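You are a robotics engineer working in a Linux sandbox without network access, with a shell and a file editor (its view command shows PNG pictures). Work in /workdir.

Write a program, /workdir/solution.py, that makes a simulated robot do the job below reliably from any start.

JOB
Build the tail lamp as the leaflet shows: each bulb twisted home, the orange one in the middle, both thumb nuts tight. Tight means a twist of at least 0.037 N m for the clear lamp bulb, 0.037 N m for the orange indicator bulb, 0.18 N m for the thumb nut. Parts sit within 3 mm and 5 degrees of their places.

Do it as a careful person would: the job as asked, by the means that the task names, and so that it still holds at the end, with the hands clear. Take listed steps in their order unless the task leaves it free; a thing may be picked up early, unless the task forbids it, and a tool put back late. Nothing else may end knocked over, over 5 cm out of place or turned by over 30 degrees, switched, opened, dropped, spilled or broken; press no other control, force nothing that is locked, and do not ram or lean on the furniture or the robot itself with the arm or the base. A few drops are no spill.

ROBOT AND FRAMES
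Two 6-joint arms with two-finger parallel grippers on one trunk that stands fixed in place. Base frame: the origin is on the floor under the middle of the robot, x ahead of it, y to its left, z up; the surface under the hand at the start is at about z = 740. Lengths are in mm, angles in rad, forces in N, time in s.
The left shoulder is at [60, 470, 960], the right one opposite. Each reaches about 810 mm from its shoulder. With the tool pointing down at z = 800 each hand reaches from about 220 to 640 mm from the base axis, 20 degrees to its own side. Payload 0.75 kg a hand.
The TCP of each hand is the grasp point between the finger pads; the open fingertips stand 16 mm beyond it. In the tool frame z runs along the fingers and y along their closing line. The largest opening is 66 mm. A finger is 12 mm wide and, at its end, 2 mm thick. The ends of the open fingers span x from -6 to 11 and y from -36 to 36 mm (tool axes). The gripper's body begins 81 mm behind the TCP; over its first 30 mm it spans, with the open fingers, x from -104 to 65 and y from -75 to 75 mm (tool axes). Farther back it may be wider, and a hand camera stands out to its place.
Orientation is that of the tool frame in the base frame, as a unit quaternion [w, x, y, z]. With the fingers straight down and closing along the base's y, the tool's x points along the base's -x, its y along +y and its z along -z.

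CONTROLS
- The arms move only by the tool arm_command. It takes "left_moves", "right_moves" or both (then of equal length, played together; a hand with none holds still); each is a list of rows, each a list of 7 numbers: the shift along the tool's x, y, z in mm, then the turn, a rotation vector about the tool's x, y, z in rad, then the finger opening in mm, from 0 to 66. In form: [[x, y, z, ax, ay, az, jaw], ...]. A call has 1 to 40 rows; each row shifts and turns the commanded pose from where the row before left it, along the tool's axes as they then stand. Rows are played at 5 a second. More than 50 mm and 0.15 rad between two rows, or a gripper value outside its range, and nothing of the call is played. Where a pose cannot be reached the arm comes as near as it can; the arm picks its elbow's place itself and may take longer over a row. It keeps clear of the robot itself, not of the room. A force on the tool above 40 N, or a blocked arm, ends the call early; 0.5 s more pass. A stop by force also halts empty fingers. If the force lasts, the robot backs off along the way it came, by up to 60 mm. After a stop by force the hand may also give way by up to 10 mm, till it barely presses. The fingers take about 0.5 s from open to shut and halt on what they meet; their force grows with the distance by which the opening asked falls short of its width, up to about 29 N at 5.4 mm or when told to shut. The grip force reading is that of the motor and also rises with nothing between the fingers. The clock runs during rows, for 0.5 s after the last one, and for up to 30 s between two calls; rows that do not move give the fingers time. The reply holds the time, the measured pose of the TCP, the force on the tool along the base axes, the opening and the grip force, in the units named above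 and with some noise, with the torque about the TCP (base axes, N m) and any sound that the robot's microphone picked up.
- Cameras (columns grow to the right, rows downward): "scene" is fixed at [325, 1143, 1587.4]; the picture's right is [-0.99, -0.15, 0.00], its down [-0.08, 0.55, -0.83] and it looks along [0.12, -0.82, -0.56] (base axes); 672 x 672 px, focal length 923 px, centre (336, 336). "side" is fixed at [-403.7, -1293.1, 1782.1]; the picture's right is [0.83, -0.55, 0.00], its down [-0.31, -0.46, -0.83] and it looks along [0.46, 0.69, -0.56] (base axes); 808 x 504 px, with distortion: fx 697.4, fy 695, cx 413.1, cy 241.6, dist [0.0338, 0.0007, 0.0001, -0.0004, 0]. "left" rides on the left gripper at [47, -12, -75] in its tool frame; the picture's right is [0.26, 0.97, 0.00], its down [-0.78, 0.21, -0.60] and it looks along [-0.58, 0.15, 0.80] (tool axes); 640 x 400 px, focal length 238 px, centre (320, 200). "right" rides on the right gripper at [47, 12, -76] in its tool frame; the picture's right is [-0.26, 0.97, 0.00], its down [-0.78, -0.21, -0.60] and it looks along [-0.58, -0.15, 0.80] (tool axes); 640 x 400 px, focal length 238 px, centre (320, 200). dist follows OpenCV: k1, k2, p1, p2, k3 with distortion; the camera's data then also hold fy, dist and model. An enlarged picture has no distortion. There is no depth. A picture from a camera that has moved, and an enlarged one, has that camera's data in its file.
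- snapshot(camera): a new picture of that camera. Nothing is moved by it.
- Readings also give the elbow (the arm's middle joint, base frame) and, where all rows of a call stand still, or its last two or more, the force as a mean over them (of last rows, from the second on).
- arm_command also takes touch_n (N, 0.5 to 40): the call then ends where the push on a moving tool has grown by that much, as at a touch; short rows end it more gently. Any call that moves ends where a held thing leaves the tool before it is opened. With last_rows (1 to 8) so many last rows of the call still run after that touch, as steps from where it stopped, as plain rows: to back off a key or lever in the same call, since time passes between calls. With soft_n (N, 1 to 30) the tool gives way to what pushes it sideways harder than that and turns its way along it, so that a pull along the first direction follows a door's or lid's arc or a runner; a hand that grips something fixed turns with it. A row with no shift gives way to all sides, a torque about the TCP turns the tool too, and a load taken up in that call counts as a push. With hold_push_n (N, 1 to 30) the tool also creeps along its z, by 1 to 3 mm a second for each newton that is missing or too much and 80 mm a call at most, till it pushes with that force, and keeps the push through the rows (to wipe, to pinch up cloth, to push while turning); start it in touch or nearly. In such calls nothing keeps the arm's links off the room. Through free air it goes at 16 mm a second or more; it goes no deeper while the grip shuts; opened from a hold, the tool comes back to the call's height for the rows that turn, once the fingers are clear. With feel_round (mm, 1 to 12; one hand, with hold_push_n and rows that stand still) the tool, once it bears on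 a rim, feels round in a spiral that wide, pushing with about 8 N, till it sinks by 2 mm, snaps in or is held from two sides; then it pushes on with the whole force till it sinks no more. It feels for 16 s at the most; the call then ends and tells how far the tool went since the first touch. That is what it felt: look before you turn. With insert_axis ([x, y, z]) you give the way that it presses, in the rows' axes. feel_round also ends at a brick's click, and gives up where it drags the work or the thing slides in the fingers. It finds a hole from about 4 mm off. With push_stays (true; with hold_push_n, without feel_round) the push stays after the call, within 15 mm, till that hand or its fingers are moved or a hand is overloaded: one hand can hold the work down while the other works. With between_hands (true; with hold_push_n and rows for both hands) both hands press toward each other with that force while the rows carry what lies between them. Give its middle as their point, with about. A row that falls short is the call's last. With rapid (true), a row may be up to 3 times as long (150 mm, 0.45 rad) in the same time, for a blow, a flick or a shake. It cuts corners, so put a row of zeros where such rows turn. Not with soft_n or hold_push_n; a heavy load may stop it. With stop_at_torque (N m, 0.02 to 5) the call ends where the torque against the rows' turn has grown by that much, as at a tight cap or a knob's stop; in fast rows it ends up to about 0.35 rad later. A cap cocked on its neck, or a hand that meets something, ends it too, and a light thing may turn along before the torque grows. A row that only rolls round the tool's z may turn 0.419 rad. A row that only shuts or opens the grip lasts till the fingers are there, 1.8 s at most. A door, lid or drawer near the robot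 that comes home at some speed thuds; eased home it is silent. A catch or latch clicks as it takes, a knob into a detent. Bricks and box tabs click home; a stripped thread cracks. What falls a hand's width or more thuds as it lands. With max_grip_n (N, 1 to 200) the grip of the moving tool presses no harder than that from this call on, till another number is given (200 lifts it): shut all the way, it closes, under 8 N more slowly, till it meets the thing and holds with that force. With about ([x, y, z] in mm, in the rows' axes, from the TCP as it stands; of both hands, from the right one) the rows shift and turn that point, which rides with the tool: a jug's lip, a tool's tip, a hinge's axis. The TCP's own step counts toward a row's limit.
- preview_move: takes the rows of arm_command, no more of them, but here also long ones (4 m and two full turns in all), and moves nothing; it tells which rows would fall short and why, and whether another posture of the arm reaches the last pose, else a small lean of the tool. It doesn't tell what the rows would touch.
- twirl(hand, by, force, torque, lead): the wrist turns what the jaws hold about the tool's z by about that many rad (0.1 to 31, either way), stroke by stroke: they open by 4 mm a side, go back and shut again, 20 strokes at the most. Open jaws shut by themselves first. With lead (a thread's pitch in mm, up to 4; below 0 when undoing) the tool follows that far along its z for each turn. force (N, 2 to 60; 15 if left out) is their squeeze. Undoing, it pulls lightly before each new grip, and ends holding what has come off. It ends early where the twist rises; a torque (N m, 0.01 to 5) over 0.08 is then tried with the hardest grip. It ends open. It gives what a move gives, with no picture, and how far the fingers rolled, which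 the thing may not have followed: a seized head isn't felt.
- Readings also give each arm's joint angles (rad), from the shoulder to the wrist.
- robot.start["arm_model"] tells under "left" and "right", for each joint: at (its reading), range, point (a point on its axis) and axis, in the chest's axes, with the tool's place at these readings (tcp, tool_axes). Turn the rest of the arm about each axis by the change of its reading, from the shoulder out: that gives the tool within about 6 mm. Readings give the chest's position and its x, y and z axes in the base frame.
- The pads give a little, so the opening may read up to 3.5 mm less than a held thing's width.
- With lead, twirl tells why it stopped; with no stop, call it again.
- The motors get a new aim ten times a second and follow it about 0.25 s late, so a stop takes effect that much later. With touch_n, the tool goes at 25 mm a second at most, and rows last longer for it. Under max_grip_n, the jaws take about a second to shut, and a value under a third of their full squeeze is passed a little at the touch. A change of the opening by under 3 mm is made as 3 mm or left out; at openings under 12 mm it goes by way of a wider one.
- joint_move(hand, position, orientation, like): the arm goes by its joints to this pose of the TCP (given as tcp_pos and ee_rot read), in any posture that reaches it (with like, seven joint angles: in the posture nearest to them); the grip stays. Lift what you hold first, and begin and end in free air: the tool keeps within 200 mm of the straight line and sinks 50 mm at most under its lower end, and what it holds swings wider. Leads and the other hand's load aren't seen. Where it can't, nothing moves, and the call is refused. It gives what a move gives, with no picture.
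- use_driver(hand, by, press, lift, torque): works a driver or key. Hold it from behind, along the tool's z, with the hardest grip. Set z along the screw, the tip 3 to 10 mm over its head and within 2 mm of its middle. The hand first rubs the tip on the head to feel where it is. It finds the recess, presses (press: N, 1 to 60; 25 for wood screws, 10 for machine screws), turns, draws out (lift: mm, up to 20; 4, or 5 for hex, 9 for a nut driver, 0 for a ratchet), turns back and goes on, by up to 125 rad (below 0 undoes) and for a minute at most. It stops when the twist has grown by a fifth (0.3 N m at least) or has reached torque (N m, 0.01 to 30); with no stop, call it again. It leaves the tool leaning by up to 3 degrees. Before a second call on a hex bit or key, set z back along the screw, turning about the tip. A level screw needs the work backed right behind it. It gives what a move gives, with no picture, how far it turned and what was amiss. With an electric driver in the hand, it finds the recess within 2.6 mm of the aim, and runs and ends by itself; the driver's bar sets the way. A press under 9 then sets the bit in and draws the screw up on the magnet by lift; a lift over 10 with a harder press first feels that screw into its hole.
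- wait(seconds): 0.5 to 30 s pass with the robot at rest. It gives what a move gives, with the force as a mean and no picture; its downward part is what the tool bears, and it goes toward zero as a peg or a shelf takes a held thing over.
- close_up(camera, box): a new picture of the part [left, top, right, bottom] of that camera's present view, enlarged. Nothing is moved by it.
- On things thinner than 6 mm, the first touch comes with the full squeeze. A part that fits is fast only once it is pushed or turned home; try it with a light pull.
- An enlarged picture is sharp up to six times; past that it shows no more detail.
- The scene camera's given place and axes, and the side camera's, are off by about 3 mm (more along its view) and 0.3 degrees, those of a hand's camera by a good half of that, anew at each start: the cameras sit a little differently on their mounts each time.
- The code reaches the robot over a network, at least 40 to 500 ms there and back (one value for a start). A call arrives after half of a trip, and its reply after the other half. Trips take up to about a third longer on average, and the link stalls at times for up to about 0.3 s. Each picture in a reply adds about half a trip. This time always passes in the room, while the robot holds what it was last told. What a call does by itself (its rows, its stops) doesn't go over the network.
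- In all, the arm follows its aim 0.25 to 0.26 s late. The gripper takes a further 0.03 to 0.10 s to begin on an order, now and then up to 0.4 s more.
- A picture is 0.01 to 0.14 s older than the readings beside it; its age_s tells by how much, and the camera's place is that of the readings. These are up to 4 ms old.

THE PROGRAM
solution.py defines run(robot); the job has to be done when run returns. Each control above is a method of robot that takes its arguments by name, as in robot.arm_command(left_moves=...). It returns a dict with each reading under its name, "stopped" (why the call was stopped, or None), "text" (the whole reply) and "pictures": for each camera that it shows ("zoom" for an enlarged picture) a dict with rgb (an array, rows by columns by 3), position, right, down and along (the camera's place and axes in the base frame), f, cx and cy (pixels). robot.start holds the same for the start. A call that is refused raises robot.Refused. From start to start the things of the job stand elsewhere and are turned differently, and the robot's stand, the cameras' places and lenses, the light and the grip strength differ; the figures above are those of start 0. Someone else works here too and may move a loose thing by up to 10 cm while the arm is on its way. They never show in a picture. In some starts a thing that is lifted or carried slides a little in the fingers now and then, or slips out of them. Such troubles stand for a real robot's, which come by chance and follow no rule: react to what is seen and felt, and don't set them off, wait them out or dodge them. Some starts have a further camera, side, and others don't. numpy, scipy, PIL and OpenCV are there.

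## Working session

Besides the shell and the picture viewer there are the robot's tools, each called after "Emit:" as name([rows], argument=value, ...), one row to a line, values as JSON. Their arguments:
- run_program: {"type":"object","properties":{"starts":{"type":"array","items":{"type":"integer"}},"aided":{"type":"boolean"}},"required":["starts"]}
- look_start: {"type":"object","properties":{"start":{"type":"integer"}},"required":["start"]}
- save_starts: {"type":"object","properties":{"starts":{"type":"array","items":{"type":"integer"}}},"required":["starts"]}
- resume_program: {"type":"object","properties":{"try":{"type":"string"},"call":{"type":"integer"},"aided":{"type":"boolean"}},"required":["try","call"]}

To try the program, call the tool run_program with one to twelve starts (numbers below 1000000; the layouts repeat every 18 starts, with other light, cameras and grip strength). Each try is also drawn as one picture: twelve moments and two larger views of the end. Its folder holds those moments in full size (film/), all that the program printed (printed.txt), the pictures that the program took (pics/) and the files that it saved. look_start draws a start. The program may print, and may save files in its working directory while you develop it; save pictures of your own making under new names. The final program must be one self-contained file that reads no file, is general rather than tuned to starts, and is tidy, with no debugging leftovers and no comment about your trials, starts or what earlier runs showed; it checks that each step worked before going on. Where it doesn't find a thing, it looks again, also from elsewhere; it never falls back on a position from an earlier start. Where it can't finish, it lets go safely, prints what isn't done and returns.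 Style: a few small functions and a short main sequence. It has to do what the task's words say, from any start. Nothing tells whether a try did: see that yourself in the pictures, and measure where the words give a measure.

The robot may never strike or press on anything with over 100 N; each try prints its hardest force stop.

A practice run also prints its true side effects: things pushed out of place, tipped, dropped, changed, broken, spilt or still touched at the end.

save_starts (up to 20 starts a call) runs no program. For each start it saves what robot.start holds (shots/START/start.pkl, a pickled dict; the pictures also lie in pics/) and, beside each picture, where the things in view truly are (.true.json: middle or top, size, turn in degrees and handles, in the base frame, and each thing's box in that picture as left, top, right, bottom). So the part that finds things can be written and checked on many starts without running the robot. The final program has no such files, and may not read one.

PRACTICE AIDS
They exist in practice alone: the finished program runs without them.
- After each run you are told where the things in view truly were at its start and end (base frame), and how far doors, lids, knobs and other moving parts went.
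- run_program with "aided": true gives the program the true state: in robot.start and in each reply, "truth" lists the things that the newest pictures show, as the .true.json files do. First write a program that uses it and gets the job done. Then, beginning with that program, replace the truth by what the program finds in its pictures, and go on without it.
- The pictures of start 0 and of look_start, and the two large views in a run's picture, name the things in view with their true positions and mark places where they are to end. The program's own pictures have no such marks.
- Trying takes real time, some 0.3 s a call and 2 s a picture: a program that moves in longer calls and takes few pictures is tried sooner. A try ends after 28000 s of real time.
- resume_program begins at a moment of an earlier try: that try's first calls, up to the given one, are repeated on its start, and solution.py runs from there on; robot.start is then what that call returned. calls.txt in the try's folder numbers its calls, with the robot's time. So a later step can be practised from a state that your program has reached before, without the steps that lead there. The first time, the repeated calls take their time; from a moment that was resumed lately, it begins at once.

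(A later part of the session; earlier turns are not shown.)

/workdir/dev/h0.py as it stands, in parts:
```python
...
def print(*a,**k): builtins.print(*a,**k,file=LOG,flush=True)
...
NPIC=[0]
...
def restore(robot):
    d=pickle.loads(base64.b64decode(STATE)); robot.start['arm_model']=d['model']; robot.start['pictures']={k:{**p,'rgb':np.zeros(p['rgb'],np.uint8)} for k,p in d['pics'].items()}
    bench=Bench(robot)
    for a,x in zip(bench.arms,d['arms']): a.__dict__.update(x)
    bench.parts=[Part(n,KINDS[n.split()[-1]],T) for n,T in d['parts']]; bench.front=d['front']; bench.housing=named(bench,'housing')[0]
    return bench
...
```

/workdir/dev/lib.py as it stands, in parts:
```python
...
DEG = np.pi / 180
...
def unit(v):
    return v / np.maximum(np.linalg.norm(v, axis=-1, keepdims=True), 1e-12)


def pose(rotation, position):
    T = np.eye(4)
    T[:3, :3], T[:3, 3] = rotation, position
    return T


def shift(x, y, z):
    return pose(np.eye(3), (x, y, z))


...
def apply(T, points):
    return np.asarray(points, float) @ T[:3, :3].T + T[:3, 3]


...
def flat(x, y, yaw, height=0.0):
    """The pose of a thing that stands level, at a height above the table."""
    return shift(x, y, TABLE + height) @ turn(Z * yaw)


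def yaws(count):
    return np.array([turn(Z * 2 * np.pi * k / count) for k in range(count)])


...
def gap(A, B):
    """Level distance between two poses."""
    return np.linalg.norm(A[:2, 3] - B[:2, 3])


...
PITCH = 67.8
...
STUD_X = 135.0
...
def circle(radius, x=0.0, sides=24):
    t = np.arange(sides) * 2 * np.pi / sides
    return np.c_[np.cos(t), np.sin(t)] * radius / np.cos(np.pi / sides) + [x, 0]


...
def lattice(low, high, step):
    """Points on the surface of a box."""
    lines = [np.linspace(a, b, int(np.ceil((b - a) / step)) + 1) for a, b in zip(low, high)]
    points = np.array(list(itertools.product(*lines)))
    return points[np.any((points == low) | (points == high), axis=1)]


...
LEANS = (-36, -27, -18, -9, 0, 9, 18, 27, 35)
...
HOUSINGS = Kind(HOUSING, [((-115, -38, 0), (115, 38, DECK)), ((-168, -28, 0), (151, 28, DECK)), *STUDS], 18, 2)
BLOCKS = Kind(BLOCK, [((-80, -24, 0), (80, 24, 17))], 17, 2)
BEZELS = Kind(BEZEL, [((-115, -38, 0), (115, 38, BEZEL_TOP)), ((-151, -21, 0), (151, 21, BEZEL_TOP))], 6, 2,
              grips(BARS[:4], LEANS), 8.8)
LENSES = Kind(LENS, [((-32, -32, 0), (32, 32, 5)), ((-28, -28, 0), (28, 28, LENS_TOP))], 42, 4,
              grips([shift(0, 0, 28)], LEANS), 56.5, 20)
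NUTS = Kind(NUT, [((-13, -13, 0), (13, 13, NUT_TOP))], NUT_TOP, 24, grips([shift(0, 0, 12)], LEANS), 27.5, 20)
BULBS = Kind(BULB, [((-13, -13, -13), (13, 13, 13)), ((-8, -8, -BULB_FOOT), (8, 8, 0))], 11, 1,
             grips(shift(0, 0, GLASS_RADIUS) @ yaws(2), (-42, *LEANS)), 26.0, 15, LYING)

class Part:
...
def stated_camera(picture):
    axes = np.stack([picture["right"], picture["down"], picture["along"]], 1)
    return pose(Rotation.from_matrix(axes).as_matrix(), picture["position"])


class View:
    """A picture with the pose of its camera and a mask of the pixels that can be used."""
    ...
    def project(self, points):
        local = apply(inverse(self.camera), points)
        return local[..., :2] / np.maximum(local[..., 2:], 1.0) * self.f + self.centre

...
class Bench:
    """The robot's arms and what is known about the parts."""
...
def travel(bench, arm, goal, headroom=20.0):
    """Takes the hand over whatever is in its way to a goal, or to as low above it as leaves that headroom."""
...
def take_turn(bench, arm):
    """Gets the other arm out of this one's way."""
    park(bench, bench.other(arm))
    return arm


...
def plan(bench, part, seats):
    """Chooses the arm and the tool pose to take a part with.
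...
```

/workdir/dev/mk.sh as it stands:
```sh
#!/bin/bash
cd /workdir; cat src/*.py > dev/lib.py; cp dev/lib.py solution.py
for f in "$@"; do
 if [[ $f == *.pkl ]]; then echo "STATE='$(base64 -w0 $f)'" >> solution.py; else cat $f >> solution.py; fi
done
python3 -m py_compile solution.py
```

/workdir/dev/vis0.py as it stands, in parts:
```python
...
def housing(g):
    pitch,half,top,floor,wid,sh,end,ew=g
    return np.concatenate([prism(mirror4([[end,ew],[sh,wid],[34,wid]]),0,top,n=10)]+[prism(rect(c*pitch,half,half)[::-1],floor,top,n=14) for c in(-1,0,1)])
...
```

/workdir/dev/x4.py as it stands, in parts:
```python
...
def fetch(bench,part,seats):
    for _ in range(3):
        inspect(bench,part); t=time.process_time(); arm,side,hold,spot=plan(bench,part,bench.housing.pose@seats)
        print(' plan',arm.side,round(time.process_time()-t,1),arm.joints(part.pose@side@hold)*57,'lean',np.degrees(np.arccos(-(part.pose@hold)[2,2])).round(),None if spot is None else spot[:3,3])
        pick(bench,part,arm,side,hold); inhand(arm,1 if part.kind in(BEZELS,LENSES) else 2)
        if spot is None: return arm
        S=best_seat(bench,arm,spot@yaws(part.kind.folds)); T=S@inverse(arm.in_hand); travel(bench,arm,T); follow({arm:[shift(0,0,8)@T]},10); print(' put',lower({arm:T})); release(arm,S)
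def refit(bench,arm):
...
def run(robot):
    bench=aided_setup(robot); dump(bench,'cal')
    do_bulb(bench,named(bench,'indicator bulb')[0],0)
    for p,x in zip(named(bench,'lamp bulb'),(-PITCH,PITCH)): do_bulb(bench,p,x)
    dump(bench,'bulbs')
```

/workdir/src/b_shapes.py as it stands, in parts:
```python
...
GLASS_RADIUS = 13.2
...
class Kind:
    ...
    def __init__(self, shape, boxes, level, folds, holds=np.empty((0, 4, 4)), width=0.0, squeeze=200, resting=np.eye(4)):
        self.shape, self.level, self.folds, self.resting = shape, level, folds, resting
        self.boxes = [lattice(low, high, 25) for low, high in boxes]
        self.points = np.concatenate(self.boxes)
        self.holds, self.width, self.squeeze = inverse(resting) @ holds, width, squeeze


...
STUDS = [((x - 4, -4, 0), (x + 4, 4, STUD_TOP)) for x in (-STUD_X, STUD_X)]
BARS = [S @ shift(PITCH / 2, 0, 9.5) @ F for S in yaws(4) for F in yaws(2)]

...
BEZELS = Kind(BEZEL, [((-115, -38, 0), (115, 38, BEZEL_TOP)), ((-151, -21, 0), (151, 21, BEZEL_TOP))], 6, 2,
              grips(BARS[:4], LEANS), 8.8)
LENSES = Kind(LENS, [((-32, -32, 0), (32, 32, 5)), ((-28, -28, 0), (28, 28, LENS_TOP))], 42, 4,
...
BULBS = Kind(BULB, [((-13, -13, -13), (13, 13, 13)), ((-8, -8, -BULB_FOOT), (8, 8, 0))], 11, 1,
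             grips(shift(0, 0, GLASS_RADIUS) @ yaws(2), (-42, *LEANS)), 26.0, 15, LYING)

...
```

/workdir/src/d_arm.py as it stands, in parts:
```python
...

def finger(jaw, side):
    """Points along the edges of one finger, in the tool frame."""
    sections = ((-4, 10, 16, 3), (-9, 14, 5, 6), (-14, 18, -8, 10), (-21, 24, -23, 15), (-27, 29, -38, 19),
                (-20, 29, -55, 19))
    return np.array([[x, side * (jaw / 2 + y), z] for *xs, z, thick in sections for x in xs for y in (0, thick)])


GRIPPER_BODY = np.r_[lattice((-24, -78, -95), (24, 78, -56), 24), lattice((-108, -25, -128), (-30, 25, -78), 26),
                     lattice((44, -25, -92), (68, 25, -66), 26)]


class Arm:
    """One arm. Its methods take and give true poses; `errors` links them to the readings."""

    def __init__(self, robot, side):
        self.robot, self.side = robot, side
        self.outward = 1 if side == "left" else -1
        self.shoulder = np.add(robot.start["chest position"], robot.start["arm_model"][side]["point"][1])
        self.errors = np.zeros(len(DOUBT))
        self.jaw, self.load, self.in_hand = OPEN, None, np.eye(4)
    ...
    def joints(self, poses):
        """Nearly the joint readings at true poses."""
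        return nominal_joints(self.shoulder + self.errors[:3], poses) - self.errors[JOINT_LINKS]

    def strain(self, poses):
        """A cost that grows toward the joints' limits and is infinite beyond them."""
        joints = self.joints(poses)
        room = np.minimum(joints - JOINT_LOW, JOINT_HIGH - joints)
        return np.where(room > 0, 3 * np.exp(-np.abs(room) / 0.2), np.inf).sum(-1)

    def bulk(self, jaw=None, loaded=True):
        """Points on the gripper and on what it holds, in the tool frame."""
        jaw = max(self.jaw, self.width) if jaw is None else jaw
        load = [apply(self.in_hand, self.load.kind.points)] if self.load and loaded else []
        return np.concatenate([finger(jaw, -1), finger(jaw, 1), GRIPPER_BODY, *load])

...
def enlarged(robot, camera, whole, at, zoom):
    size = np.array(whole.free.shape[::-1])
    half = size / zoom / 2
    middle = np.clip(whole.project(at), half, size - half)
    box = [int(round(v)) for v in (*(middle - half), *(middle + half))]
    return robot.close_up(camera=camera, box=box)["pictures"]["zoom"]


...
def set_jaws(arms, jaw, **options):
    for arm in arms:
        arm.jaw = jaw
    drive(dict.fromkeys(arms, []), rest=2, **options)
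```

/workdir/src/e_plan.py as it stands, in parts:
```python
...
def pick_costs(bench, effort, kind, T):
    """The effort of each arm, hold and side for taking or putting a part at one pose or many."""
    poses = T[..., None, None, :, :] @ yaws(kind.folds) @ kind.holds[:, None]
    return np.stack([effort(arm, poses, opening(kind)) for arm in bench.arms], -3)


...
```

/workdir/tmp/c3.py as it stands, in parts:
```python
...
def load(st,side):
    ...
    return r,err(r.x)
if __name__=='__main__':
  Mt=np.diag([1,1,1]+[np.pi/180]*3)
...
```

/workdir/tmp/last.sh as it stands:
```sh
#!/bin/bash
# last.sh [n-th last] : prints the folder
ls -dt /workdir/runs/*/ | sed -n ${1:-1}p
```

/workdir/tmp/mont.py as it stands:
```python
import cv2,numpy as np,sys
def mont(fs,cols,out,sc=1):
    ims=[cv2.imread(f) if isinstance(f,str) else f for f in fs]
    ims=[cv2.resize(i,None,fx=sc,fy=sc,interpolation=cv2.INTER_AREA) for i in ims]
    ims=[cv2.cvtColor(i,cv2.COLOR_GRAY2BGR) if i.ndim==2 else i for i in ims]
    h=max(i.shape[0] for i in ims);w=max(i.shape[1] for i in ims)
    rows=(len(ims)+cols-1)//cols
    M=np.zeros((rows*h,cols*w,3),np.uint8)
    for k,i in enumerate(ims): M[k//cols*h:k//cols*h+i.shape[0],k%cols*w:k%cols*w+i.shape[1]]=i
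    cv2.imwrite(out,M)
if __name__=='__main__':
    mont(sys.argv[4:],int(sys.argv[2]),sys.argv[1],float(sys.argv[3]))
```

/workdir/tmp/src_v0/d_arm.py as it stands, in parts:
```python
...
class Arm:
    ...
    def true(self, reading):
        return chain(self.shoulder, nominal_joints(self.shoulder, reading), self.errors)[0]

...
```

View /workdir/tmp/m.png

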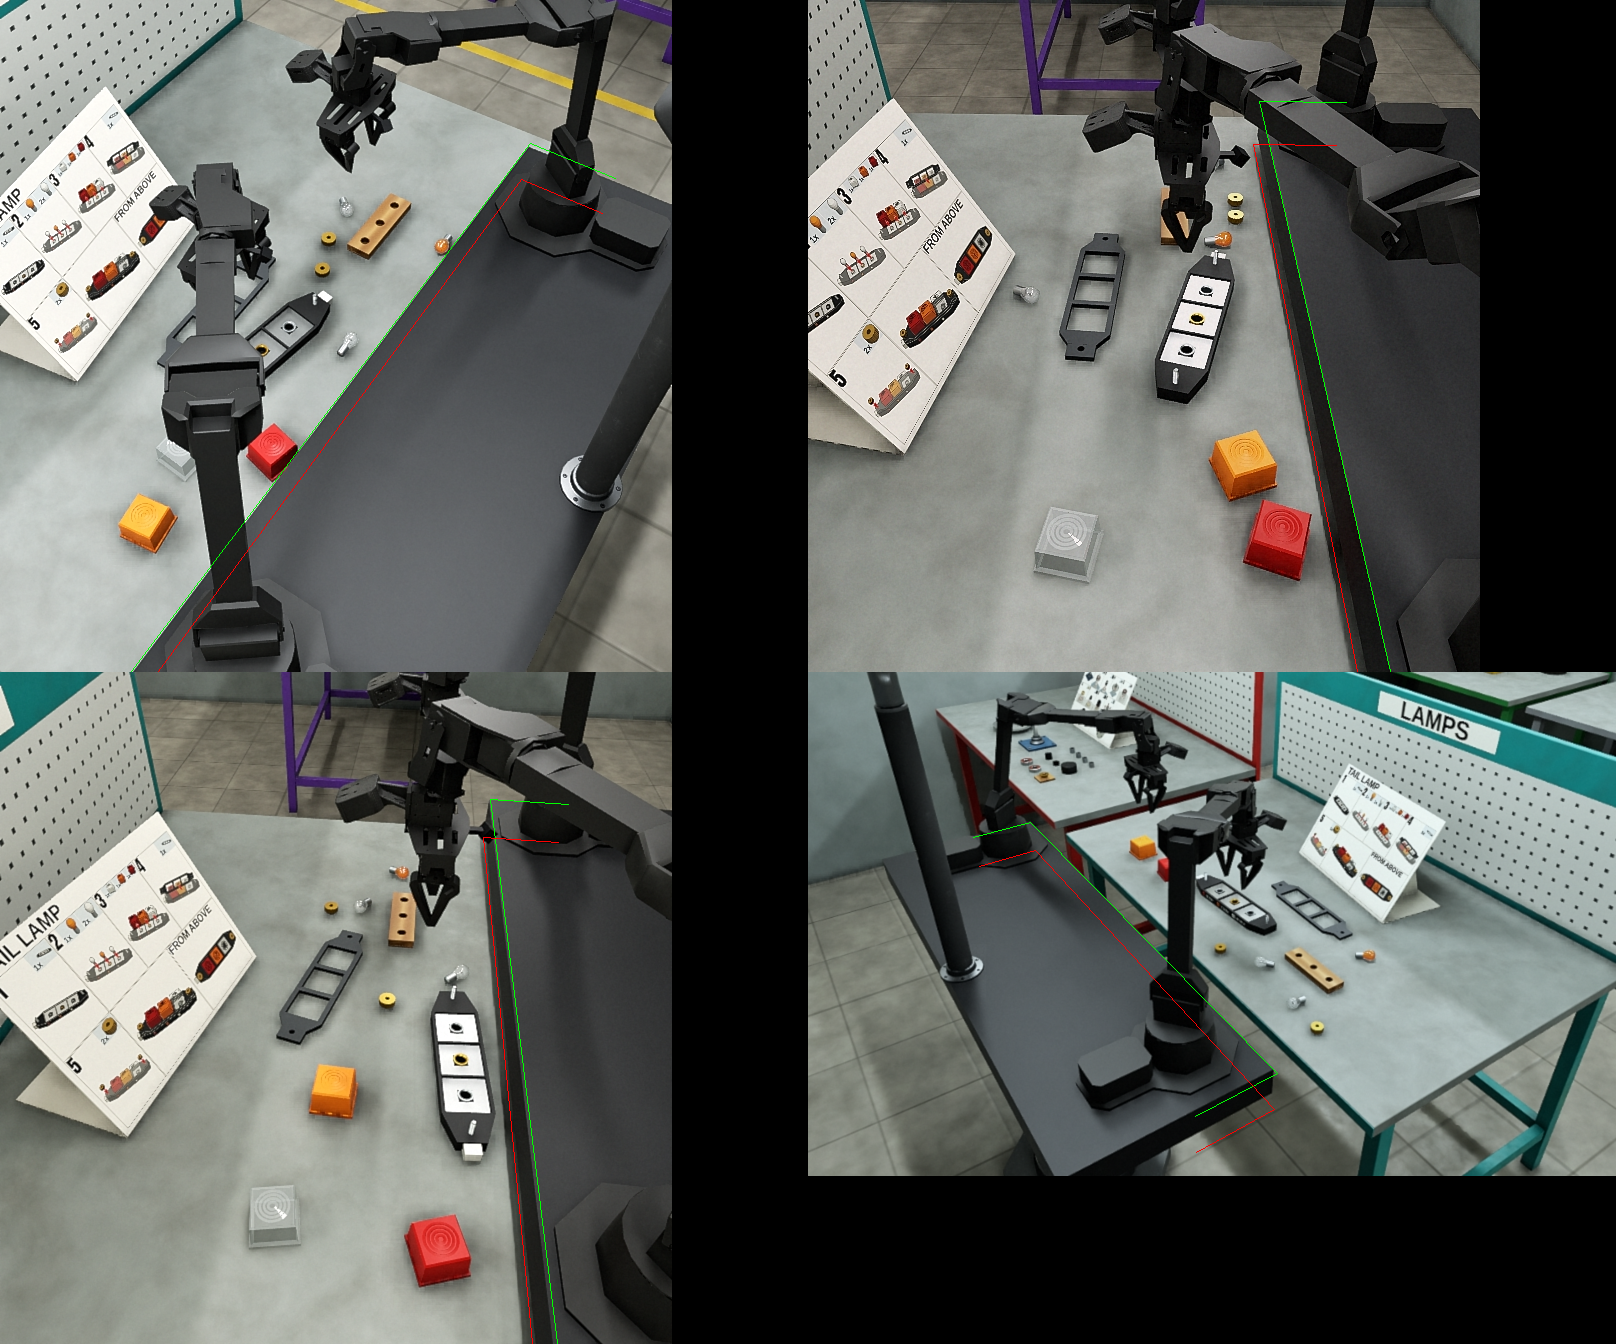

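```bash
cd /workdir; cp runs/018_start13/cal.pkl tmp/s13cal.pkl; grep -n "wait" runs/018_start13/calls.txt; cat > dev/x5.py <<'E'
def run(robot):
    bench=restore(robot); a=bench.arms[0]; take_turn(bench,a)
    p=robot.start['pictures']['scene']; C=stated_camera(p); print(C[:3,3])
    P=np.array([400,300,960.]); d=unit(C[:3,3]-(P+Z*70)); h=unit(np.cross(d,Z)); z=np.cross(d,h); z*=-np.sign(z[2])
    for x in (d,-d,h,-h):
        T=pose(np.stack([x,np.cross(z,x),z],1),P); print(a.joints(T)*57,a.strain(T))
        if not np.isfinite(a.strain(T)): continue
        travel(bench,a,T)
        for w in (66,30):
            set_jaws([a],w); q=enlarged(robot,'scene',View(p,C),apply(a.tcp,[0,0,-60]),2.6); v=View(q,stated_camera(q)); im=np.clip(q['rgb'][:,:,::-1]*2.0,0,255).astype(np.uint8).copy()
            for u in v.project(apply(a.tcp,a.bulk())): cv2.circle(im,tuple(int(c) for c in u),1,(0,255,0),-1)
            cv2.imwrite(f'g{NPIC[0]}.png',im); NPIC[0]+=1
E
dev/mk.sh tmp/s13cal.pkl dev/h0.py dev/x5.py
```

```text
57:57 171.7 s wait
```

Emit:
resume_program(try="018_start13", call=57, aided=true)

```text
start 13: the program ran to its end; ended at 179 s after 1 calls; force stops 0; side effects: none; picture: runs/019_start13/film.png
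truly, at the start (base frame, mm): lamp housing middle [365.0, 19.0, 763.0], turned 80.0 degrees; red lens middle [236.0, 176.0, 762.0], turned 76.0 degrees; orange lens middle [326.0, 375.0, 762.0], turned -172.0 degrees; clear lens middle [356.0, 253.0, 762.0], turned -4.0 degrees; lamp bezel middle [490.0, -13.0, 744.0], turned -89.0 degrees; clear lamp bulb middle [252.0, -68.0, 751.0], turned 131.0 degrees; orange indicator bulb middle [223.0, -365.0, 751.0], turned -130.0 degrees; clear lamp bulb middle [432.0, -346.0, 751.0], turned -86.0 degrees; thumb nut middle [413.0, -256.0, 748.0], turned 156.0 degrees; thumb nut middle [381.0, -186.0, 748.0], turned 6.0 degrees; bulb block middle [350.0, -340.0, 748.0], turned -90.0 degrees; leaflet middle [724.0, 47.0, 873.0], turned -81.0 degrees
truly, at the end (base frame, mm): lamp housing middle [365.0, 19.0, 763.0], turned 80.0 degrees; red lens middle [236.0, 176.0, 762.0], turned 76.0 degrees; orange lens middle [326.0, 375.0, 762.0], turned -172.0 degrees; clear lens middle [356.0, 253.0, 762.0], turned -4.0 degrees; lamp bezel middle [490.0, -13.0, 744.0], turned -89.0 degrees; clear lamp bulb middle [252.0, -68.0, 751.0], turned 131.0 degrees; orange indicator bulb middle [223.0, -365.0, 751.0], turned -130.0 degrees; clear lamp bulb middle [432.0, -346.0, 751.0], turned -86.0 degrees; thumb nut middle [413.0, -256.0, 748.0], turned 156.0 degrees; thumb nut middle [381.0, -186.0, 748.0], turned 6.0 degrees; bulb block middle [350.0, -340.0, 748.0], turned -90.0 degrees
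```

```bash
cd /workdir; cd $(tmp/last.sh); pwd; cut -c1-250 log.txt; python3 ../../tmp/mont.py /workdir/tmp/m.png 3 0.85 g*.png
```

```text
/workdir/runs/019_start13
[-196.   656.9 1961.7]
[-28.1  53.2  48.5   3.6 130.3   3.3] inf
[ -28.1   53.2   48.5    3.6  130.3 -175.8] inf
[-28.1  53.2  48.5   3.6 130.3  92.8] inf
[-28.1  53.2  48.5   3.6 130.3 -86.2] inf[ WARN:0@0.006] global loadsave.cpp:275 findDecoder imread_('g*.png'): can't open/read file: check file path/integrity
Traceback (most recent call last):
  File "/workdir/runs/019_start13/../../tmp/mont.py", line 12, in <module>
    mont(sys.argv[4:],int(sys.argv[2]),sys.argv[1],float(sys.argv[3]))
    ~~~~^^^^^^^^^^^^^^^^^^^^^^^^^^^^^^^^^^^^^^^^^^^^^^^^^^^^^^^^^^^^^^
  File "/workdir/runs/019_start13/../../tmp/mont.py", line 4, in mont
    ims=[cv2.resize(i,None,fx=sc,fy=sc,interpolation=cv2.INTER_AREA) for i in ims]
         ~~~~~~~~~~^^^^^^^^^^^^^^^^^^^^^^^^^^^^^^^^^^^^^^^^^^^^^^^^^
cv2.error: OpenCV(4.12.0) /io/opencv/modules/imgproc/src/resize.cpp:4208: error: (-215:Assertion failed) !ssize.empty() in function 'resize'
```

View /workdir/tmp/m.png

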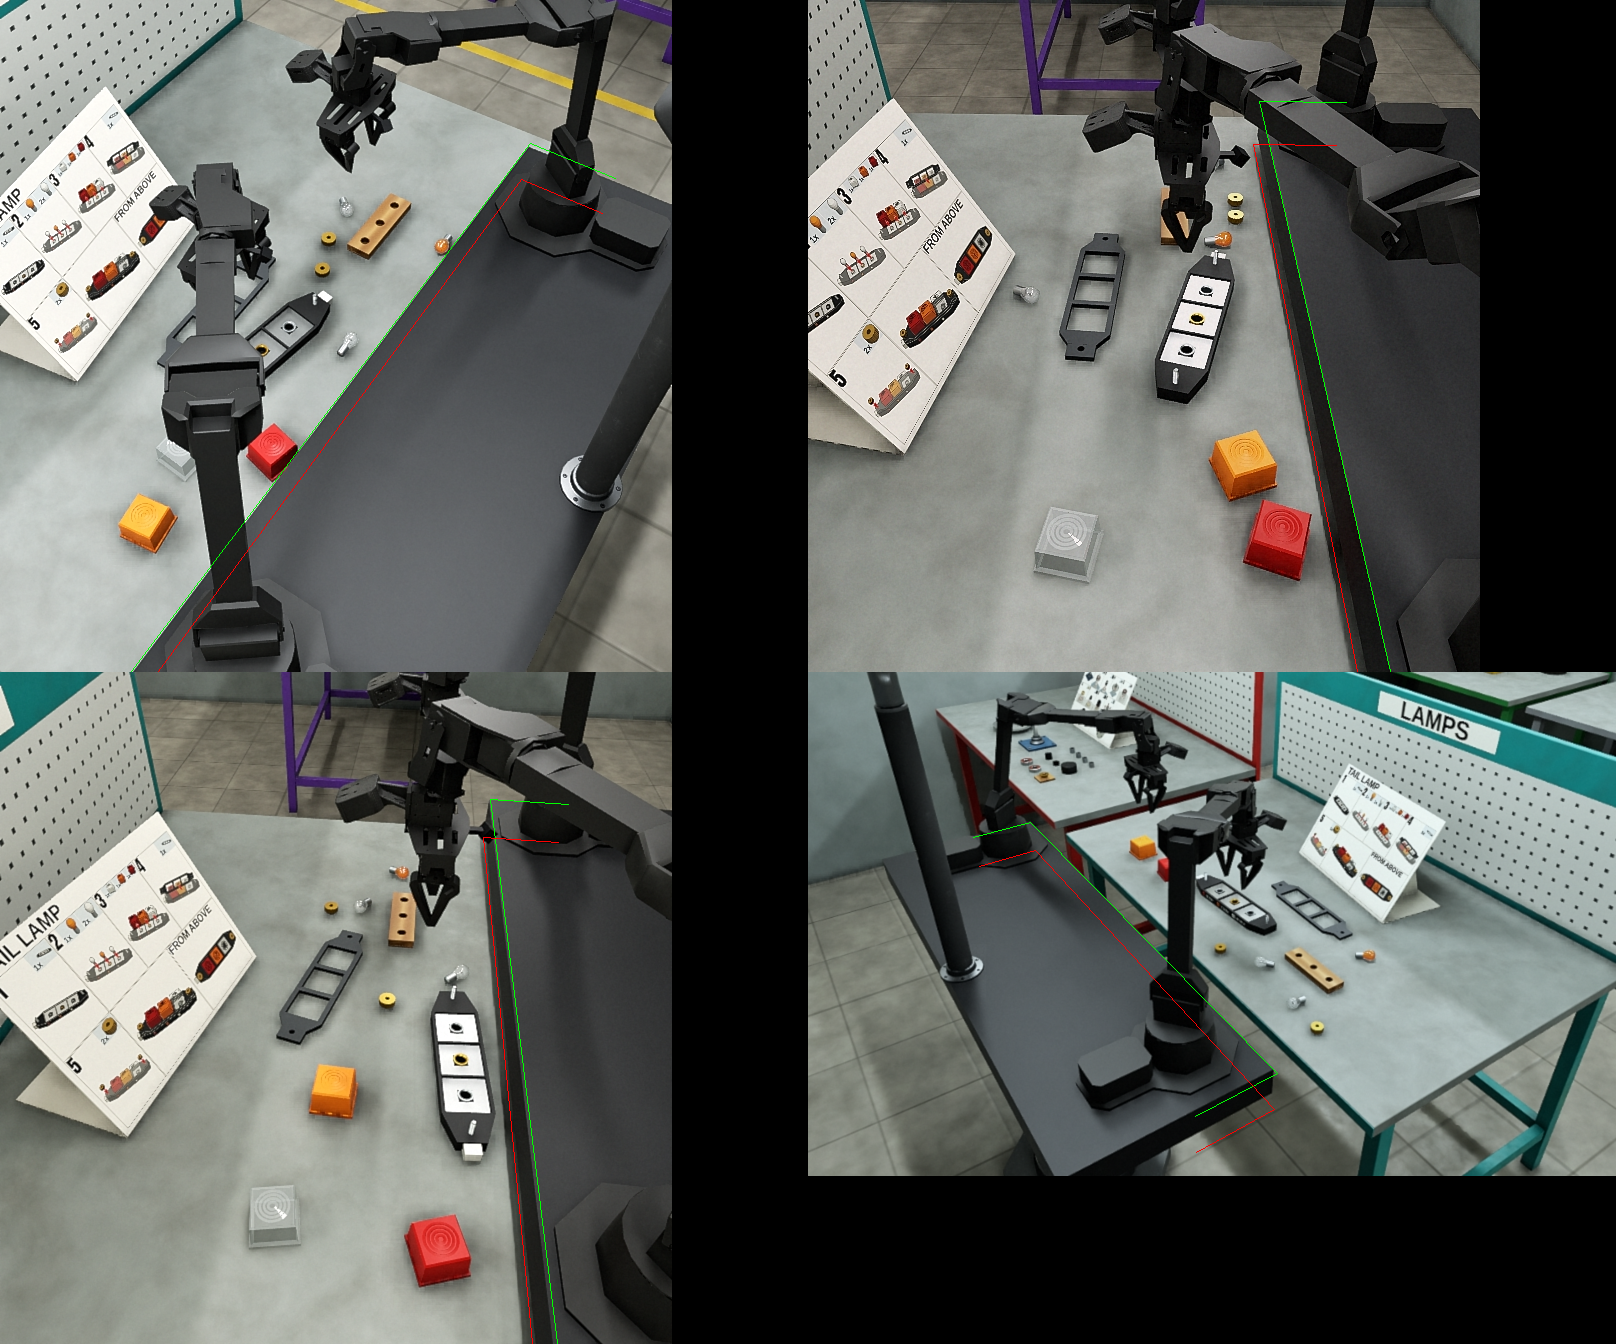

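```bash
cd /workdir; sed -i "s/bench.arms\[0\]/bench.arms[1]/; s/'scene'/'side'/g; s/\[400,300,960.\]/[400,-480,920.]/; s/,2.6)/,2.4)/" dev/x5.py; dev/mk.sh tmp/s13cal.pkl dev/h0.py dev/x5.py; rm tmp/m.png
```

```text
(no output)
```

Emit:
resume_program(try="018_start13", call=57, aided=true)

```text
start 13: the program ran to its end; ended at 173 s after 1 calls; force stops 0; side effects: none; picture: runs/020_start13/film.png
truly, at the start (base frame, mm): lamp housing middle [365.0, 19.0, 763.0], turned 80.0 degrees; red lens middle [236.0, 176.0, 762.0], turned 76.0 degrees; orange lens middle [326.0, 375.0, 762.0], turned -172.0 degrees; clear lens middle [356.0, 253.0, 762.0], turned -4.0 degrees; lamp bezel middle [490.0, -13.0, 744.0], turned -89.0 degrees; clear lamp bulb middle [252.0, -68.0, 751.0], turned 131.0 degrees; orange indicator bulb middle [223.0, -365.0, 751.0], turned -130.0 degrees; clear lamp bulb middle [432.0, -346.0, 751.0], turned -86.0 degrees; thumb nut middle [413.0, -256.0, 748.0], turned 156.0 degrees; thumb nut middle [381.0, -186.0, 748.0], turned 6.0 degrees; bulb block middle [350.0, -340.0, 748.0], turned -90.0 degrees; leaflet middle [724.0, 47.0, 873.0], turned -81.0 degrees
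truly, at the end (base frame, mm): lamp housing middle [365.0, 19.0, 763.0], turned 80.0 degrees; red lens middle [236.0, 176.0, 762.0], turned 76.0 degrees; orange lens middle [326.0, 375.0, 762.0], turned -172.0 degrees; clear lens middle [356.0, 253.0, 762.0], turned -4.0 degrees; lamp bezel middle [490.0, -13.0, 744.0], turned -89.0 degrees; clear lamp bulb middle [252.0, -68.0, 751.0], turned 131.0 degrees; orange indicator bulb middle [223.0, -365.0, 751.0], turned -130.0 degrees; clear lamp bulb middle [432.0, -346.0, 751.0], turned -86.0 degrees; thumb nut middle [413.0, -256.0, 748.0], turned 156.0 degrees; thumb nut middle [381.0, -186.0, 748.0], turned 6.0 degrees; bulb block middle [350.0, -340.0, 748.0], turned -90.0 degrees; leaflet middle [724.0, 47.0, 873.0], turned -81.0 degrees
```

```bash
cd /workdir; cd $(tmp/last.sh); pwd; cut -c1-250 log.txt; python3 ../../tmp/mont.py /workdir/tmp/m.png 2 0.9 $(ls g*.png | sed -n '1p;2p;3p;4p')
```

```text
/workdir/runs/020_start13
[ 757.5 -557.6 1579.2]
[   6.7   -1.   143.4 -137.3   25.1  -28.4] inf
[   6.7   -1.   143.4 -137.3   25.1  150.7] inf
[   6.7   -1.   143.4 -137.3   25.1   61.1] inf
[   6.7   -1.   143.4 -137.3   25.1 -117.9] infls: cannot access 'g*.png': No such file or directory
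Traceback (most recent call last):
  File "/workdir/runs/020_start13/../../tmp/mont.py", line 12, in <module>
    mont(sys.argv[4:],int(sys.argv[2]),sys.argv[1],float(sys.argv[3]))
    ~~~~^^^^^^^^^^^^^^^^^^^^^^^^^^^^^^^^^^^^^^^^^^^^^^^^^^^^^^^^^^^^^^
  File "/workdir/runs/020_start13/../../tmp/mont.py", line 6, in mont
    h=max(i.shape[0] for i in ims);w=max(i.shape[1] for i in ims)
ValueError: max() iterable argument is empty
```

View /workdir/tmp/m.png

```text
The path /workdir/tmp/m.png does not exist. Please provide a valid path.
```

```bash
cd /workdir; cat > dev/x5.py <<'E'
def run(robot):
    bench=restore(robot); opts=[]
    for cam in('scene','side'):
      p=robot.start['pictures'][cam]; C=stated_camera(p)
      for a in bench.arms:
        for P in itertools.product(range(280,520,40),range(-600,601,50),(900,960,1020)):
            P=np.array(P,float); d=unit(C[:3,3]-(P+Z*70)); h=unit(np.cross(d,Z)); z=np.cross(d,h); z*=-np.sign(z[2])
            Ts=np.array([pose(np.stack([x,np.cross(z,x),z],1),P) for x in (d,-d,h,-h)]); s=a.strain(Ts); uv=View.project(type('V',(),dict(camera=C,f=p['f'],centre=np.array([0,0]))),P)
            if np.abs(uv).max()<170: opts.append((s[:2].min()+s[2:].min(),cam,a,Ts[[s[:2].argmin(),2+s[2:].argmin()]]))
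    s,cam,a,Ts=min(opts,key=lambda o:o[0]); print(s,cam,a.side,Ts[0]); take_turn(bench,a); p=robot.start['pictures'][cam]; C=stated_camera(p)
    for T in Ts:
        travel(bench,a,T)
        for w in (66,30):
            set_jaws([a],w); q=enlarged(robot,cam,View(p,C),apply(a.tcp,[0,0,-60]),2.6); v=View(q,stated_camera(q)); im=np.clip(q['rgb'][:,:,::-1]*1.7,0,255).astype(np.uint8).copy()
            for u in v.project(apply(a.tcp,a.bulk())): cv2.circle(im,tuple(int(c) for c in u),1,(0,0,255),-1)
            cv2.imwrite(f'g{NPIC[0]}.png',im); NPIC[0]+=1
E
dev/mk.sh tmp/s13cal.pkl dev/h0.py dev/x5.py
```

```text
(no output)
```

Emit:
resume_program(try="018_start13", call=57, aided=true)

```text
start 13: the program ran to its end; ended at 188 s after 11 calls; force stops 0; side effects: none; picture: runs/021_start13/film.png
truly, at the start (base frame, mm): lamp housing middle [365.0, 19.0, 763.0], turned 80.0 degrees; red lens middle [236.0, 176.0, 762.0], turned 76.0 degrees; orange lens middle [326.0, 375.0, 762.0], turned -172.0 degrees; clear lens middle [356.0, 253.0, 762.0], turned -4.0 degrees; lamp bezel middle [490.0, -13.0, 744.0], turned -89.0 degrees; clear lamp bulb middle [252.0, -68.0, 751.0], turned 131.0 degrees; orange indicator bulb middle [223.0, -365.0, 751.0], turned -130.0 degrees; clear lamp bulb middle [432.0, -346.0, 751.0], turned -86.0 degrees; thumb nut middle [413.0, -256.0, 748.0], turned 156.0 degrees; thumb nut middle [381.0, -186.0, 748.0], turned 6.0 degrees; bulb block middle [350.0, -340.0, 748.0], turned -90.0 degrees; leaflet middle [724.0, 47.0, 873.0], turned -81.0 degrees
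truly, at the end (base frame, mm): lamp housing middle [365.0, 19.0, 763.0], turned 80.0 degrees; red lens middle [236.0, 176.0, 762.0], turned 76.0 degrees; orange lens middle [326.0, 375.0, 762.0], turned -172.0 degrees; clear lens middle [356.0, 253.0, 762.0], turned -4.0 degrees; lamp bezel middle [490.0, -13.0, 744.0], turned -89.0 degrees; clear lamp bulb middle [252.0, -68.0, 751.0], turned 131.0 degrees; orange indicator bulb middle [223.0, -365.0, 751.0], turned -130.0 degrees; clear lamp bulb middle [432.0, -346.0, 751.0], turned -86.0 degrees; thumb nut middle [413.0, -256.0, 748.0], turned 156.0 degrees; thumb nut middle [381.0, -186.0, 748.0], turned 6.0 degrees; bulb block middle [350.0, -340.0, 748.0], turned -90.0 degrees
```

```bash
cd /workdir; cd $(tmp/last.sh); pwd; cut -c1-250 log.txt; python3 ../../tmp/mont.py /workdir/tmp/m.png 2 0.9 $(ls g*.png | sed -n '1p;2p;3p;4p')
```

```text
/workdir/runs/021_start13
0.1493735177561044 scene right [[  -0.4    0.8   -0.4  280. ]
 [   0.6    0.5    0.6 -100. ]
 [   0.7    0.    -0.7 1020. ]
 [   0.     0.     0.     1. ]]
```

View /workdir/tmp/m.png

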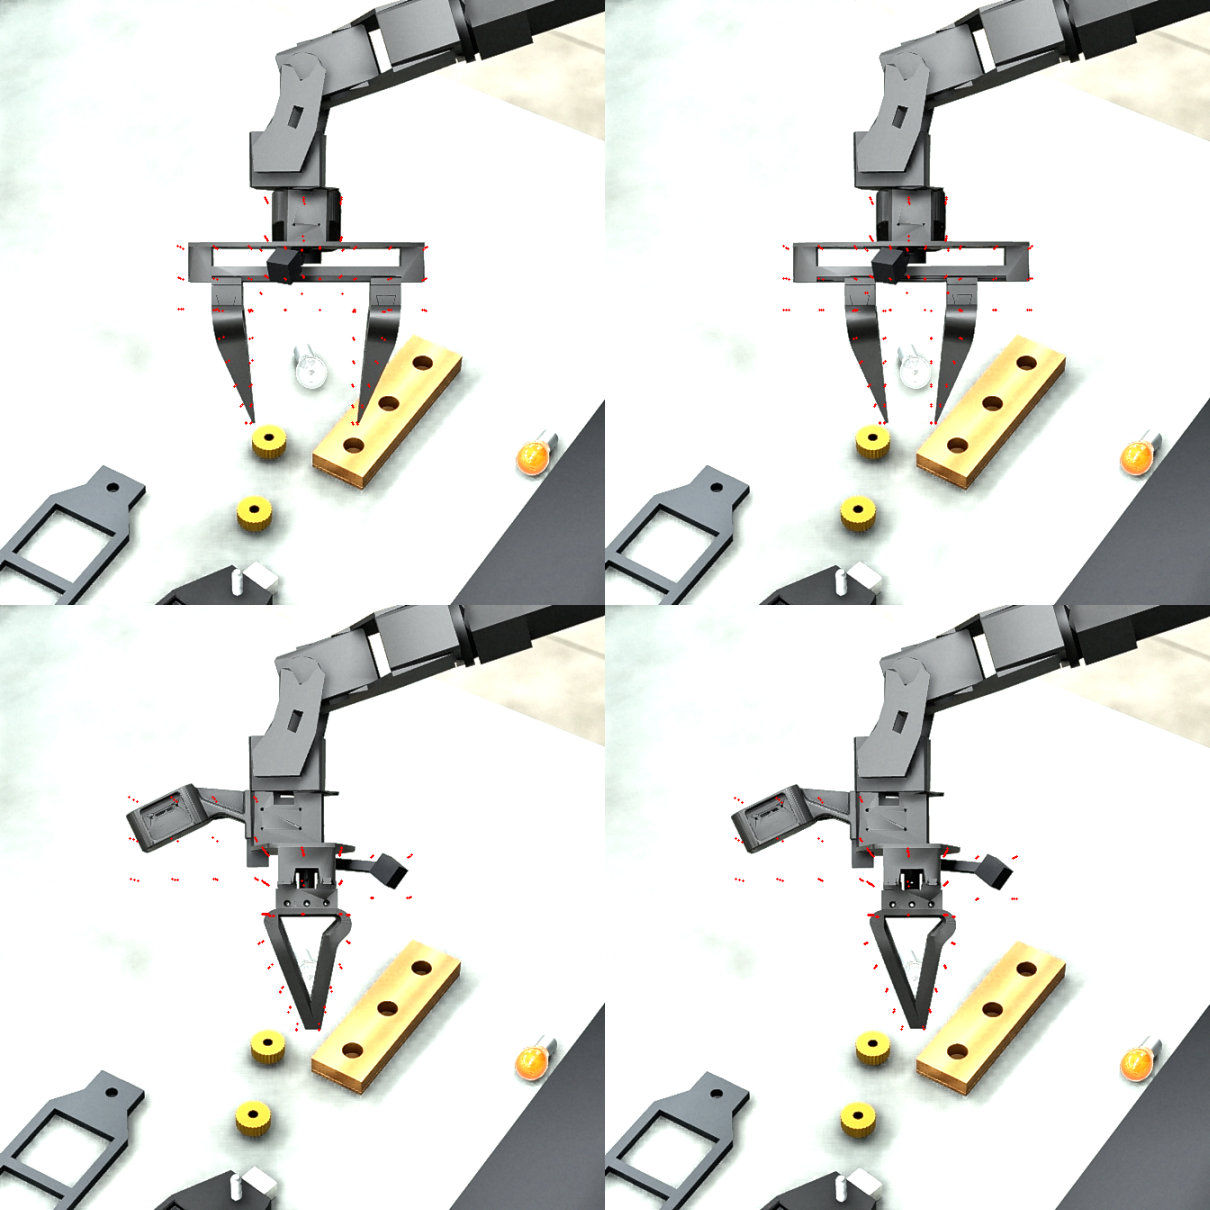

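```bash
cd /workdir
python3 - <<'E'
s=open('src/d_arm.py').read()
a=s.index('def finger('); b=s.index('class Arm')
s=s[:a]+'''def finger(jaw, side):
    """Points along the edges of one finger, in the tool frame."""
    sections = ((-4, 9, 16, 2), (-7, 12, 8, 5), (-11, 15, -2, 10), (-15, 18, -13, 15), (-19, 21, -25, 21),
                (-25, 27, -40, 27), (-29, 27, -55, 27))
    return np.array([[x, side * (jaw / 2 + y), z] for *xs, z, thick in sections for x in xs for y in (0, thick)])


GRIPPER_BODY = np.r_[lattice((-21, -76, -98), (21, 76, -70), 28), lattice((-119, -24, -135), (-85, 24, -92), 48),
                     lattice((-85, -24, -135), (-25, 24, -100), 48), lattice((42, -24, -92), (63, 24, -68), 24)]


'''+s[b:]
open('src/d_arm.py','w').write(s)
s=open('src/b_shapes.py').read()
s=s.replace("(-42, *LEANS)","(-52, -44, *LEANS, 41)")
open('src/b_shapes.py','w').write(s)
E
dev/mk.sh
cat > tmp/lay.py <<'E'
import sys,pickle,json,glob,time; sys.path[:0]=['/workdir/dev','/workdir/tmp']
from lib import *
np.set_printoptions(precision=0,suppress=True,linewidth=200)
KINDS=dict(housing=HOUSINGS,block=BLOCKS,bezel=BEZELS,lens=LENSES,nut=NUTS,bulb=BULBS)
class R: pass
def layout(k,rng):
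    r=R(); r.start=pickle.load(open(f'/workdir/shots/{k}/start.pkl','rb')); b=Bench(r)
    for f in glob.glob(f'/workdir/shots/{k}/pics/*.true.json'):
        d=json.load(open(f)); d=d if isinstance(d,list) else d.get('things',d)
        for t in d:
            kk=KINDS.get(t['name'].split()[-1]); T=flat(*t['centre'][:2],t['yaw']*DEG if kk is not BULBS else rng.uniform(0,7))
            if kk and not any(gap(p.pose,T)<15 for p in b.parts): b.parts.append(Part(t['name'],kk,T@shift(8.5*(kk is HOUSINGS)+11*(kk is BULBS),0,0)@kk.resting))
    b.housing=[p for p in b.parts if p.kind is HOUSINGS][0]; b.front=min(p.pose[0,3] for p in b.parts)
    return b
if __name__=='__main__':
  rng=np.random.default_rng(0)
  for k in range(18):
    b=layout(k,rng); H=b.housing.pose; s=f'{k:2d} '; t0=time.time(); sg=np.sign(H[1,0])
    for p in sorted(b.parts,key=lambda p:p.name.split()[-1]):
        same=sorted([q for q in b.parts if q.name==p.name],key=lambda q:q.pose[1,3]); e=(2*same.index(p)-1)*sg
        if p.kind is BULBS: seats=shift(0 if 'orange' in p.name else e*PITCH,0,42)@yaws(24)
        elif p.kind is LENSES: seats=shift(dict(r=-1,o=0,c=1)[p.name[0]]*PITCH,0,15)@yaws(2)
        elif p.kind is NUTS: seats=shift(e*STUD_X,0,44)@yaws(24)
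        elif p.kind is BEZELS: seats=shift(0,0,56)@yaws(2)
        else: continue
        s+=p.name.split()[-1][:2]+':'; P0=p.pose
        try:
            for i in range(4):
                arm,side,hold,spot=plan(b,p,H@seats); s+=arm.side[0].upper()+f'{np.degrees(np.arccos(-(p.pose@hold)[2,2]-1e-9)):.0f}'
                if spot is None: break
                p.pose=spot
        except Trouble: s+='FAIL'
        s+=' '; p.pose=P0
    print(s,round(time.time()-t0,1))
E
python3 tmp/lay.py
```

```text
 0 be:R36 bu:R41 bu:R27 bu:R27 le:L18 le:L35 le:R27 nu:L36 nu:R9  0.1
 1 be:L27 bu:R35 bu:R18L41 bu:R0L36 le:L9 le:L18 le:L27 nu:R18 nu:L9  0.3
 2 be:L18 bu:R41 bu:R27 bu:R9L36 le:L0 le:L9 le:L9 nu:L9 nu:R9  0.2
 3 be:R18 bu:R9R41 bu:R35 bu:R27 le:L27 le:L9 le:L0 nu:L9 nu:R0  0.2
 4 be:L27 bu:R18L36 bu:R41 bu:R27 le:L27 le:L18 le:L9 nu:R18 nu:L18  0.2
 5 be:L0 bu:R35 bu:R41L27 bu:L36 le:L0 le:L9 le:L9 nu:R9 nu:R9L9  0.3
 6 be:L9 bu:L36 bu:R27 bu:R27 le:L9 le:L18 le:L27 nu:R27 nu:R9L18  0.1
 7 be:R0 bu:R41 bu:R35 bu:R41 le:L27 le:L18 le:L9 nu:R18 nu:R27  0.1
 8 be:L18 bu:R27 bu:R18R35 bu:R35 le:L0 le:L18 le:L18 nu:L9 nu:R0  0.2
 9 be:L35 bu:L35 bu:R35 bu:R0R35 le:L9 le:L9 le:L9 nu:R9 nu:R9L0  0.3
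10 be:L9 bu:R35 bu:R41 bu:R35 le:L9 le:L18 le:L27 nu:R0 nu:R36  0.1
11 be:R27 bu:R36 bu:R35 bu:R9 le:L36 le:L35 le:L9R9 nu:R36 nu:R9  0.1
12 be:L18 bu:R27 bu:R27R35 bu:R27 le:L18 le:L9 le:L9 nu:R9 nu:R36  0.2
13 be:R18 bu:R27 bu:R41 bu:R27 le:L18 le:L9 le:L9 nu:R9 nu:R36  0.1
14 be:FAIL bu:L27 bu:R9L27 bu:L27 le:L0 le:L9 le:L27 nu:R9 nu:L18  0.2
15 be:L27 bu:R35 bu:FAIL bu:R27 le:L18 le:L9 le:L0 nu:R36 nu:R18  0.2
16 be:R9 bu:R9 bu:R35 bu:R27 le:L18 le:L9 le:L0 nu:R18 nu:R18  0.1
17 be:R27 bu:R18L27 bu:R18 bu:R35 le:L0 le:L18 le:L9 nu:R9 nu:L9  0.2
```

```bash
cd /workdir; sed -i "s/bench=aided_setup(robot); dump(bench,'cal')/bench=restore(robot)/" dev/x4.py; dev/mk.sh tmp/s13cal.pkl dev/h0.py dev/x4.py
```

```text
(no output)
```

Emit:
resume_program(try="018_start13", call=57, aided=true)

```text
start 13: the program crashed; ended at 179 s after 3 calls; force stops 0; side effects: none; picture: runs/022_start13/film.png
truly, at the start (base frame, mm): lamp housing middle [365.0, 19.0, 763.0], turned 80.0 degrees; red lens middle [236.0, 176.0, 762.0], turned 76.0 degrees; orange lens middle [326.0, 375.0, 762.0], turned -172.0 degrees; clear lens middle [356.0, 253.0, 762.0], turned -4.0 degrees; lamp bezel middle [490.0, -13.0, 744.0], turned -89.0 degrees; clear lamp bulb middle [252.0, -68.0, 751.0], turned 131.0 degrees; orange indicator bulb middle [223.0, -365.0, 751.0], turned -130.0 degrees; clear lamp bulb middle [432.0, -346.0, 751.0], turned -86.0 degrees; thumb nut middle [413.0, -256.0, 748.0], turned 156.0 degrees; thumb nut middle [381.0, -186.0, 748.0], turned 6.0 degrees; bulb block middle [350.0, -340.0, 748.0], turned -90.0 degrees; leaflet middle [724.0, 47.0, 873.0], turned -81.0 degrees
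truly, at the end (base frame, mm): lamp housing middle [365.0, 19.0, 763.0], turned 80.0 degrees; red lens middle [236.0, 176.0, 762.0], turned 76.0 degrees; orange lens middle [326.0, 375.0, 762.0], turned -172.0 degrees; clear lens middle [356.0, 253.0, 762.0], turned -4.0 degrees; lamp bezel middle [490.0, -13.0, 744.0], turned -89.0 degrees; clear lamp bulb middle [252.0, -68.0, 751.0], turned 131.0 degrees; orange indicator bulb middle [223.0, -365.0, 751.0], turned -130.0 degrees; clear lamp bulb middle [432.0, -346.0, 751.0], turned -86.0 degrees; thumb nut middle [413.0, -256.0, 748.0], turned 156.0 degrees; thumb nut middle [381.0, -186.0, 748.0], turned 6.0 degrees; bulb block middle [350.0, -340.0, 748.0], turned -90.0 degrees
Traceback (most recent call last):
  File "solution.py", line 926, in run
    do_bulb(bench,named(bench,'indicator bulb')[0],0)
    ~~~~~~~^^^^^^^^^^^^^^^^^^^^^^^^^^^^^^^^^^^^^^^^^^
  File "solution.py", line 921, in do_bulb
    arm,T,S=bring(bench,part,shift(x,0,42)@yaws(24),15); spy(robot,'over',S[:3,3])
            ~~~~~^^^^^^^^^^^^^^^^^^^^^^^^^^^^^^^^^^^^^^
  File "solution.py", line 914, in bring
    arm=fetch(bench,part,seats); S=inverse(bench.housing.pose)@best_seat(bench,arm,bench.housing.pose@seats)
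  File "solution.py", line 902, in fetch
    inspect(bench,part); t=time.process_time(); arm,side,hold,spot=plan(bench,part,bench.housing.pose@seats)
                                                                   ~~~~^^^^^^^^^^^^^^^^^^^^^^^^^^^^^^^^^^^^^
  File "solution.py", line 771, in plan
    raise Trouble(f"no hand can get at the {part.name}")
<run_path>.Trouble: no hand can get at the orange indicator bulb
```

```bash
cd /workdir; cd $(tmp/last.sh); pwd; cut -c1-270 log.txt; python3 ../../tmp/mont.py /workdir/tmp/m.png 4 0.6 $(ls v*.jpg | head -16)
```

```text
/workdir/runs/022_start13
inspect orange indicator bulb 0.9 0.82269615 [-2.5 11.5  0. ]
```

View /workdir/tmp/m.png

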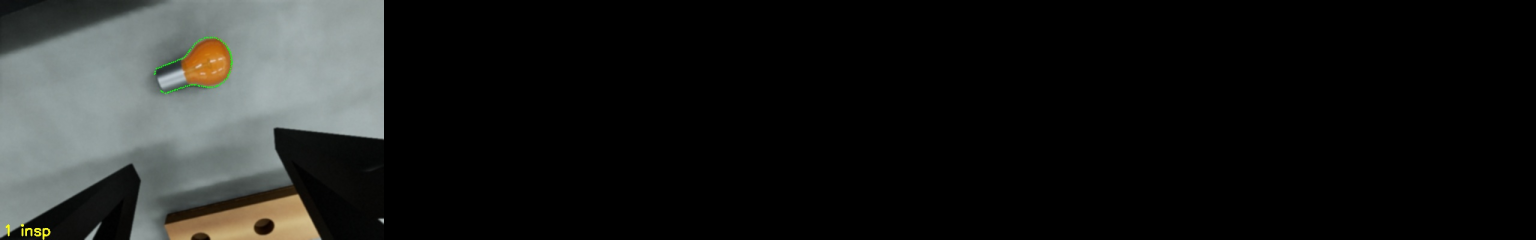

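```bash
cd /workdir; python3 - <<'E'
s=open('src/b_shapes.py').read()
s=s.replace("        self.holds, self.width","        self.sides = yaws(folds) if folds > 1 else yaws(26)[[0, 1, -1]]\n        self.holds, self.width")
s=s.replace("shift(0, 0, GLASS_RADIUS) @ yaws(2)","shift(0, 0, GLASS_RADIUS + 1) @ yaws(2)").replace("PITCH / 2, 0, 9.5","PITCH / 2, 0, 10")
s=s.replace("for S in yaws(4) for F","for S in yaws(2) for F").replace("BARS[:4]","BARS")
open('src/b_shapes.py','w').write(s)
for f in('src/e_plan.py','dev/x4.py'):
    s=open(f).read(); s=s.replace("yaws(kind.folds)","kind.sides").replace("yaws(part.kind.folds)","part.kind.sides"); open(f,'w').write(s)
E
dev/mk.sh tmp/s13cal.pkl dev/h0.py dev/x4.py
```

```text
(no output)
```

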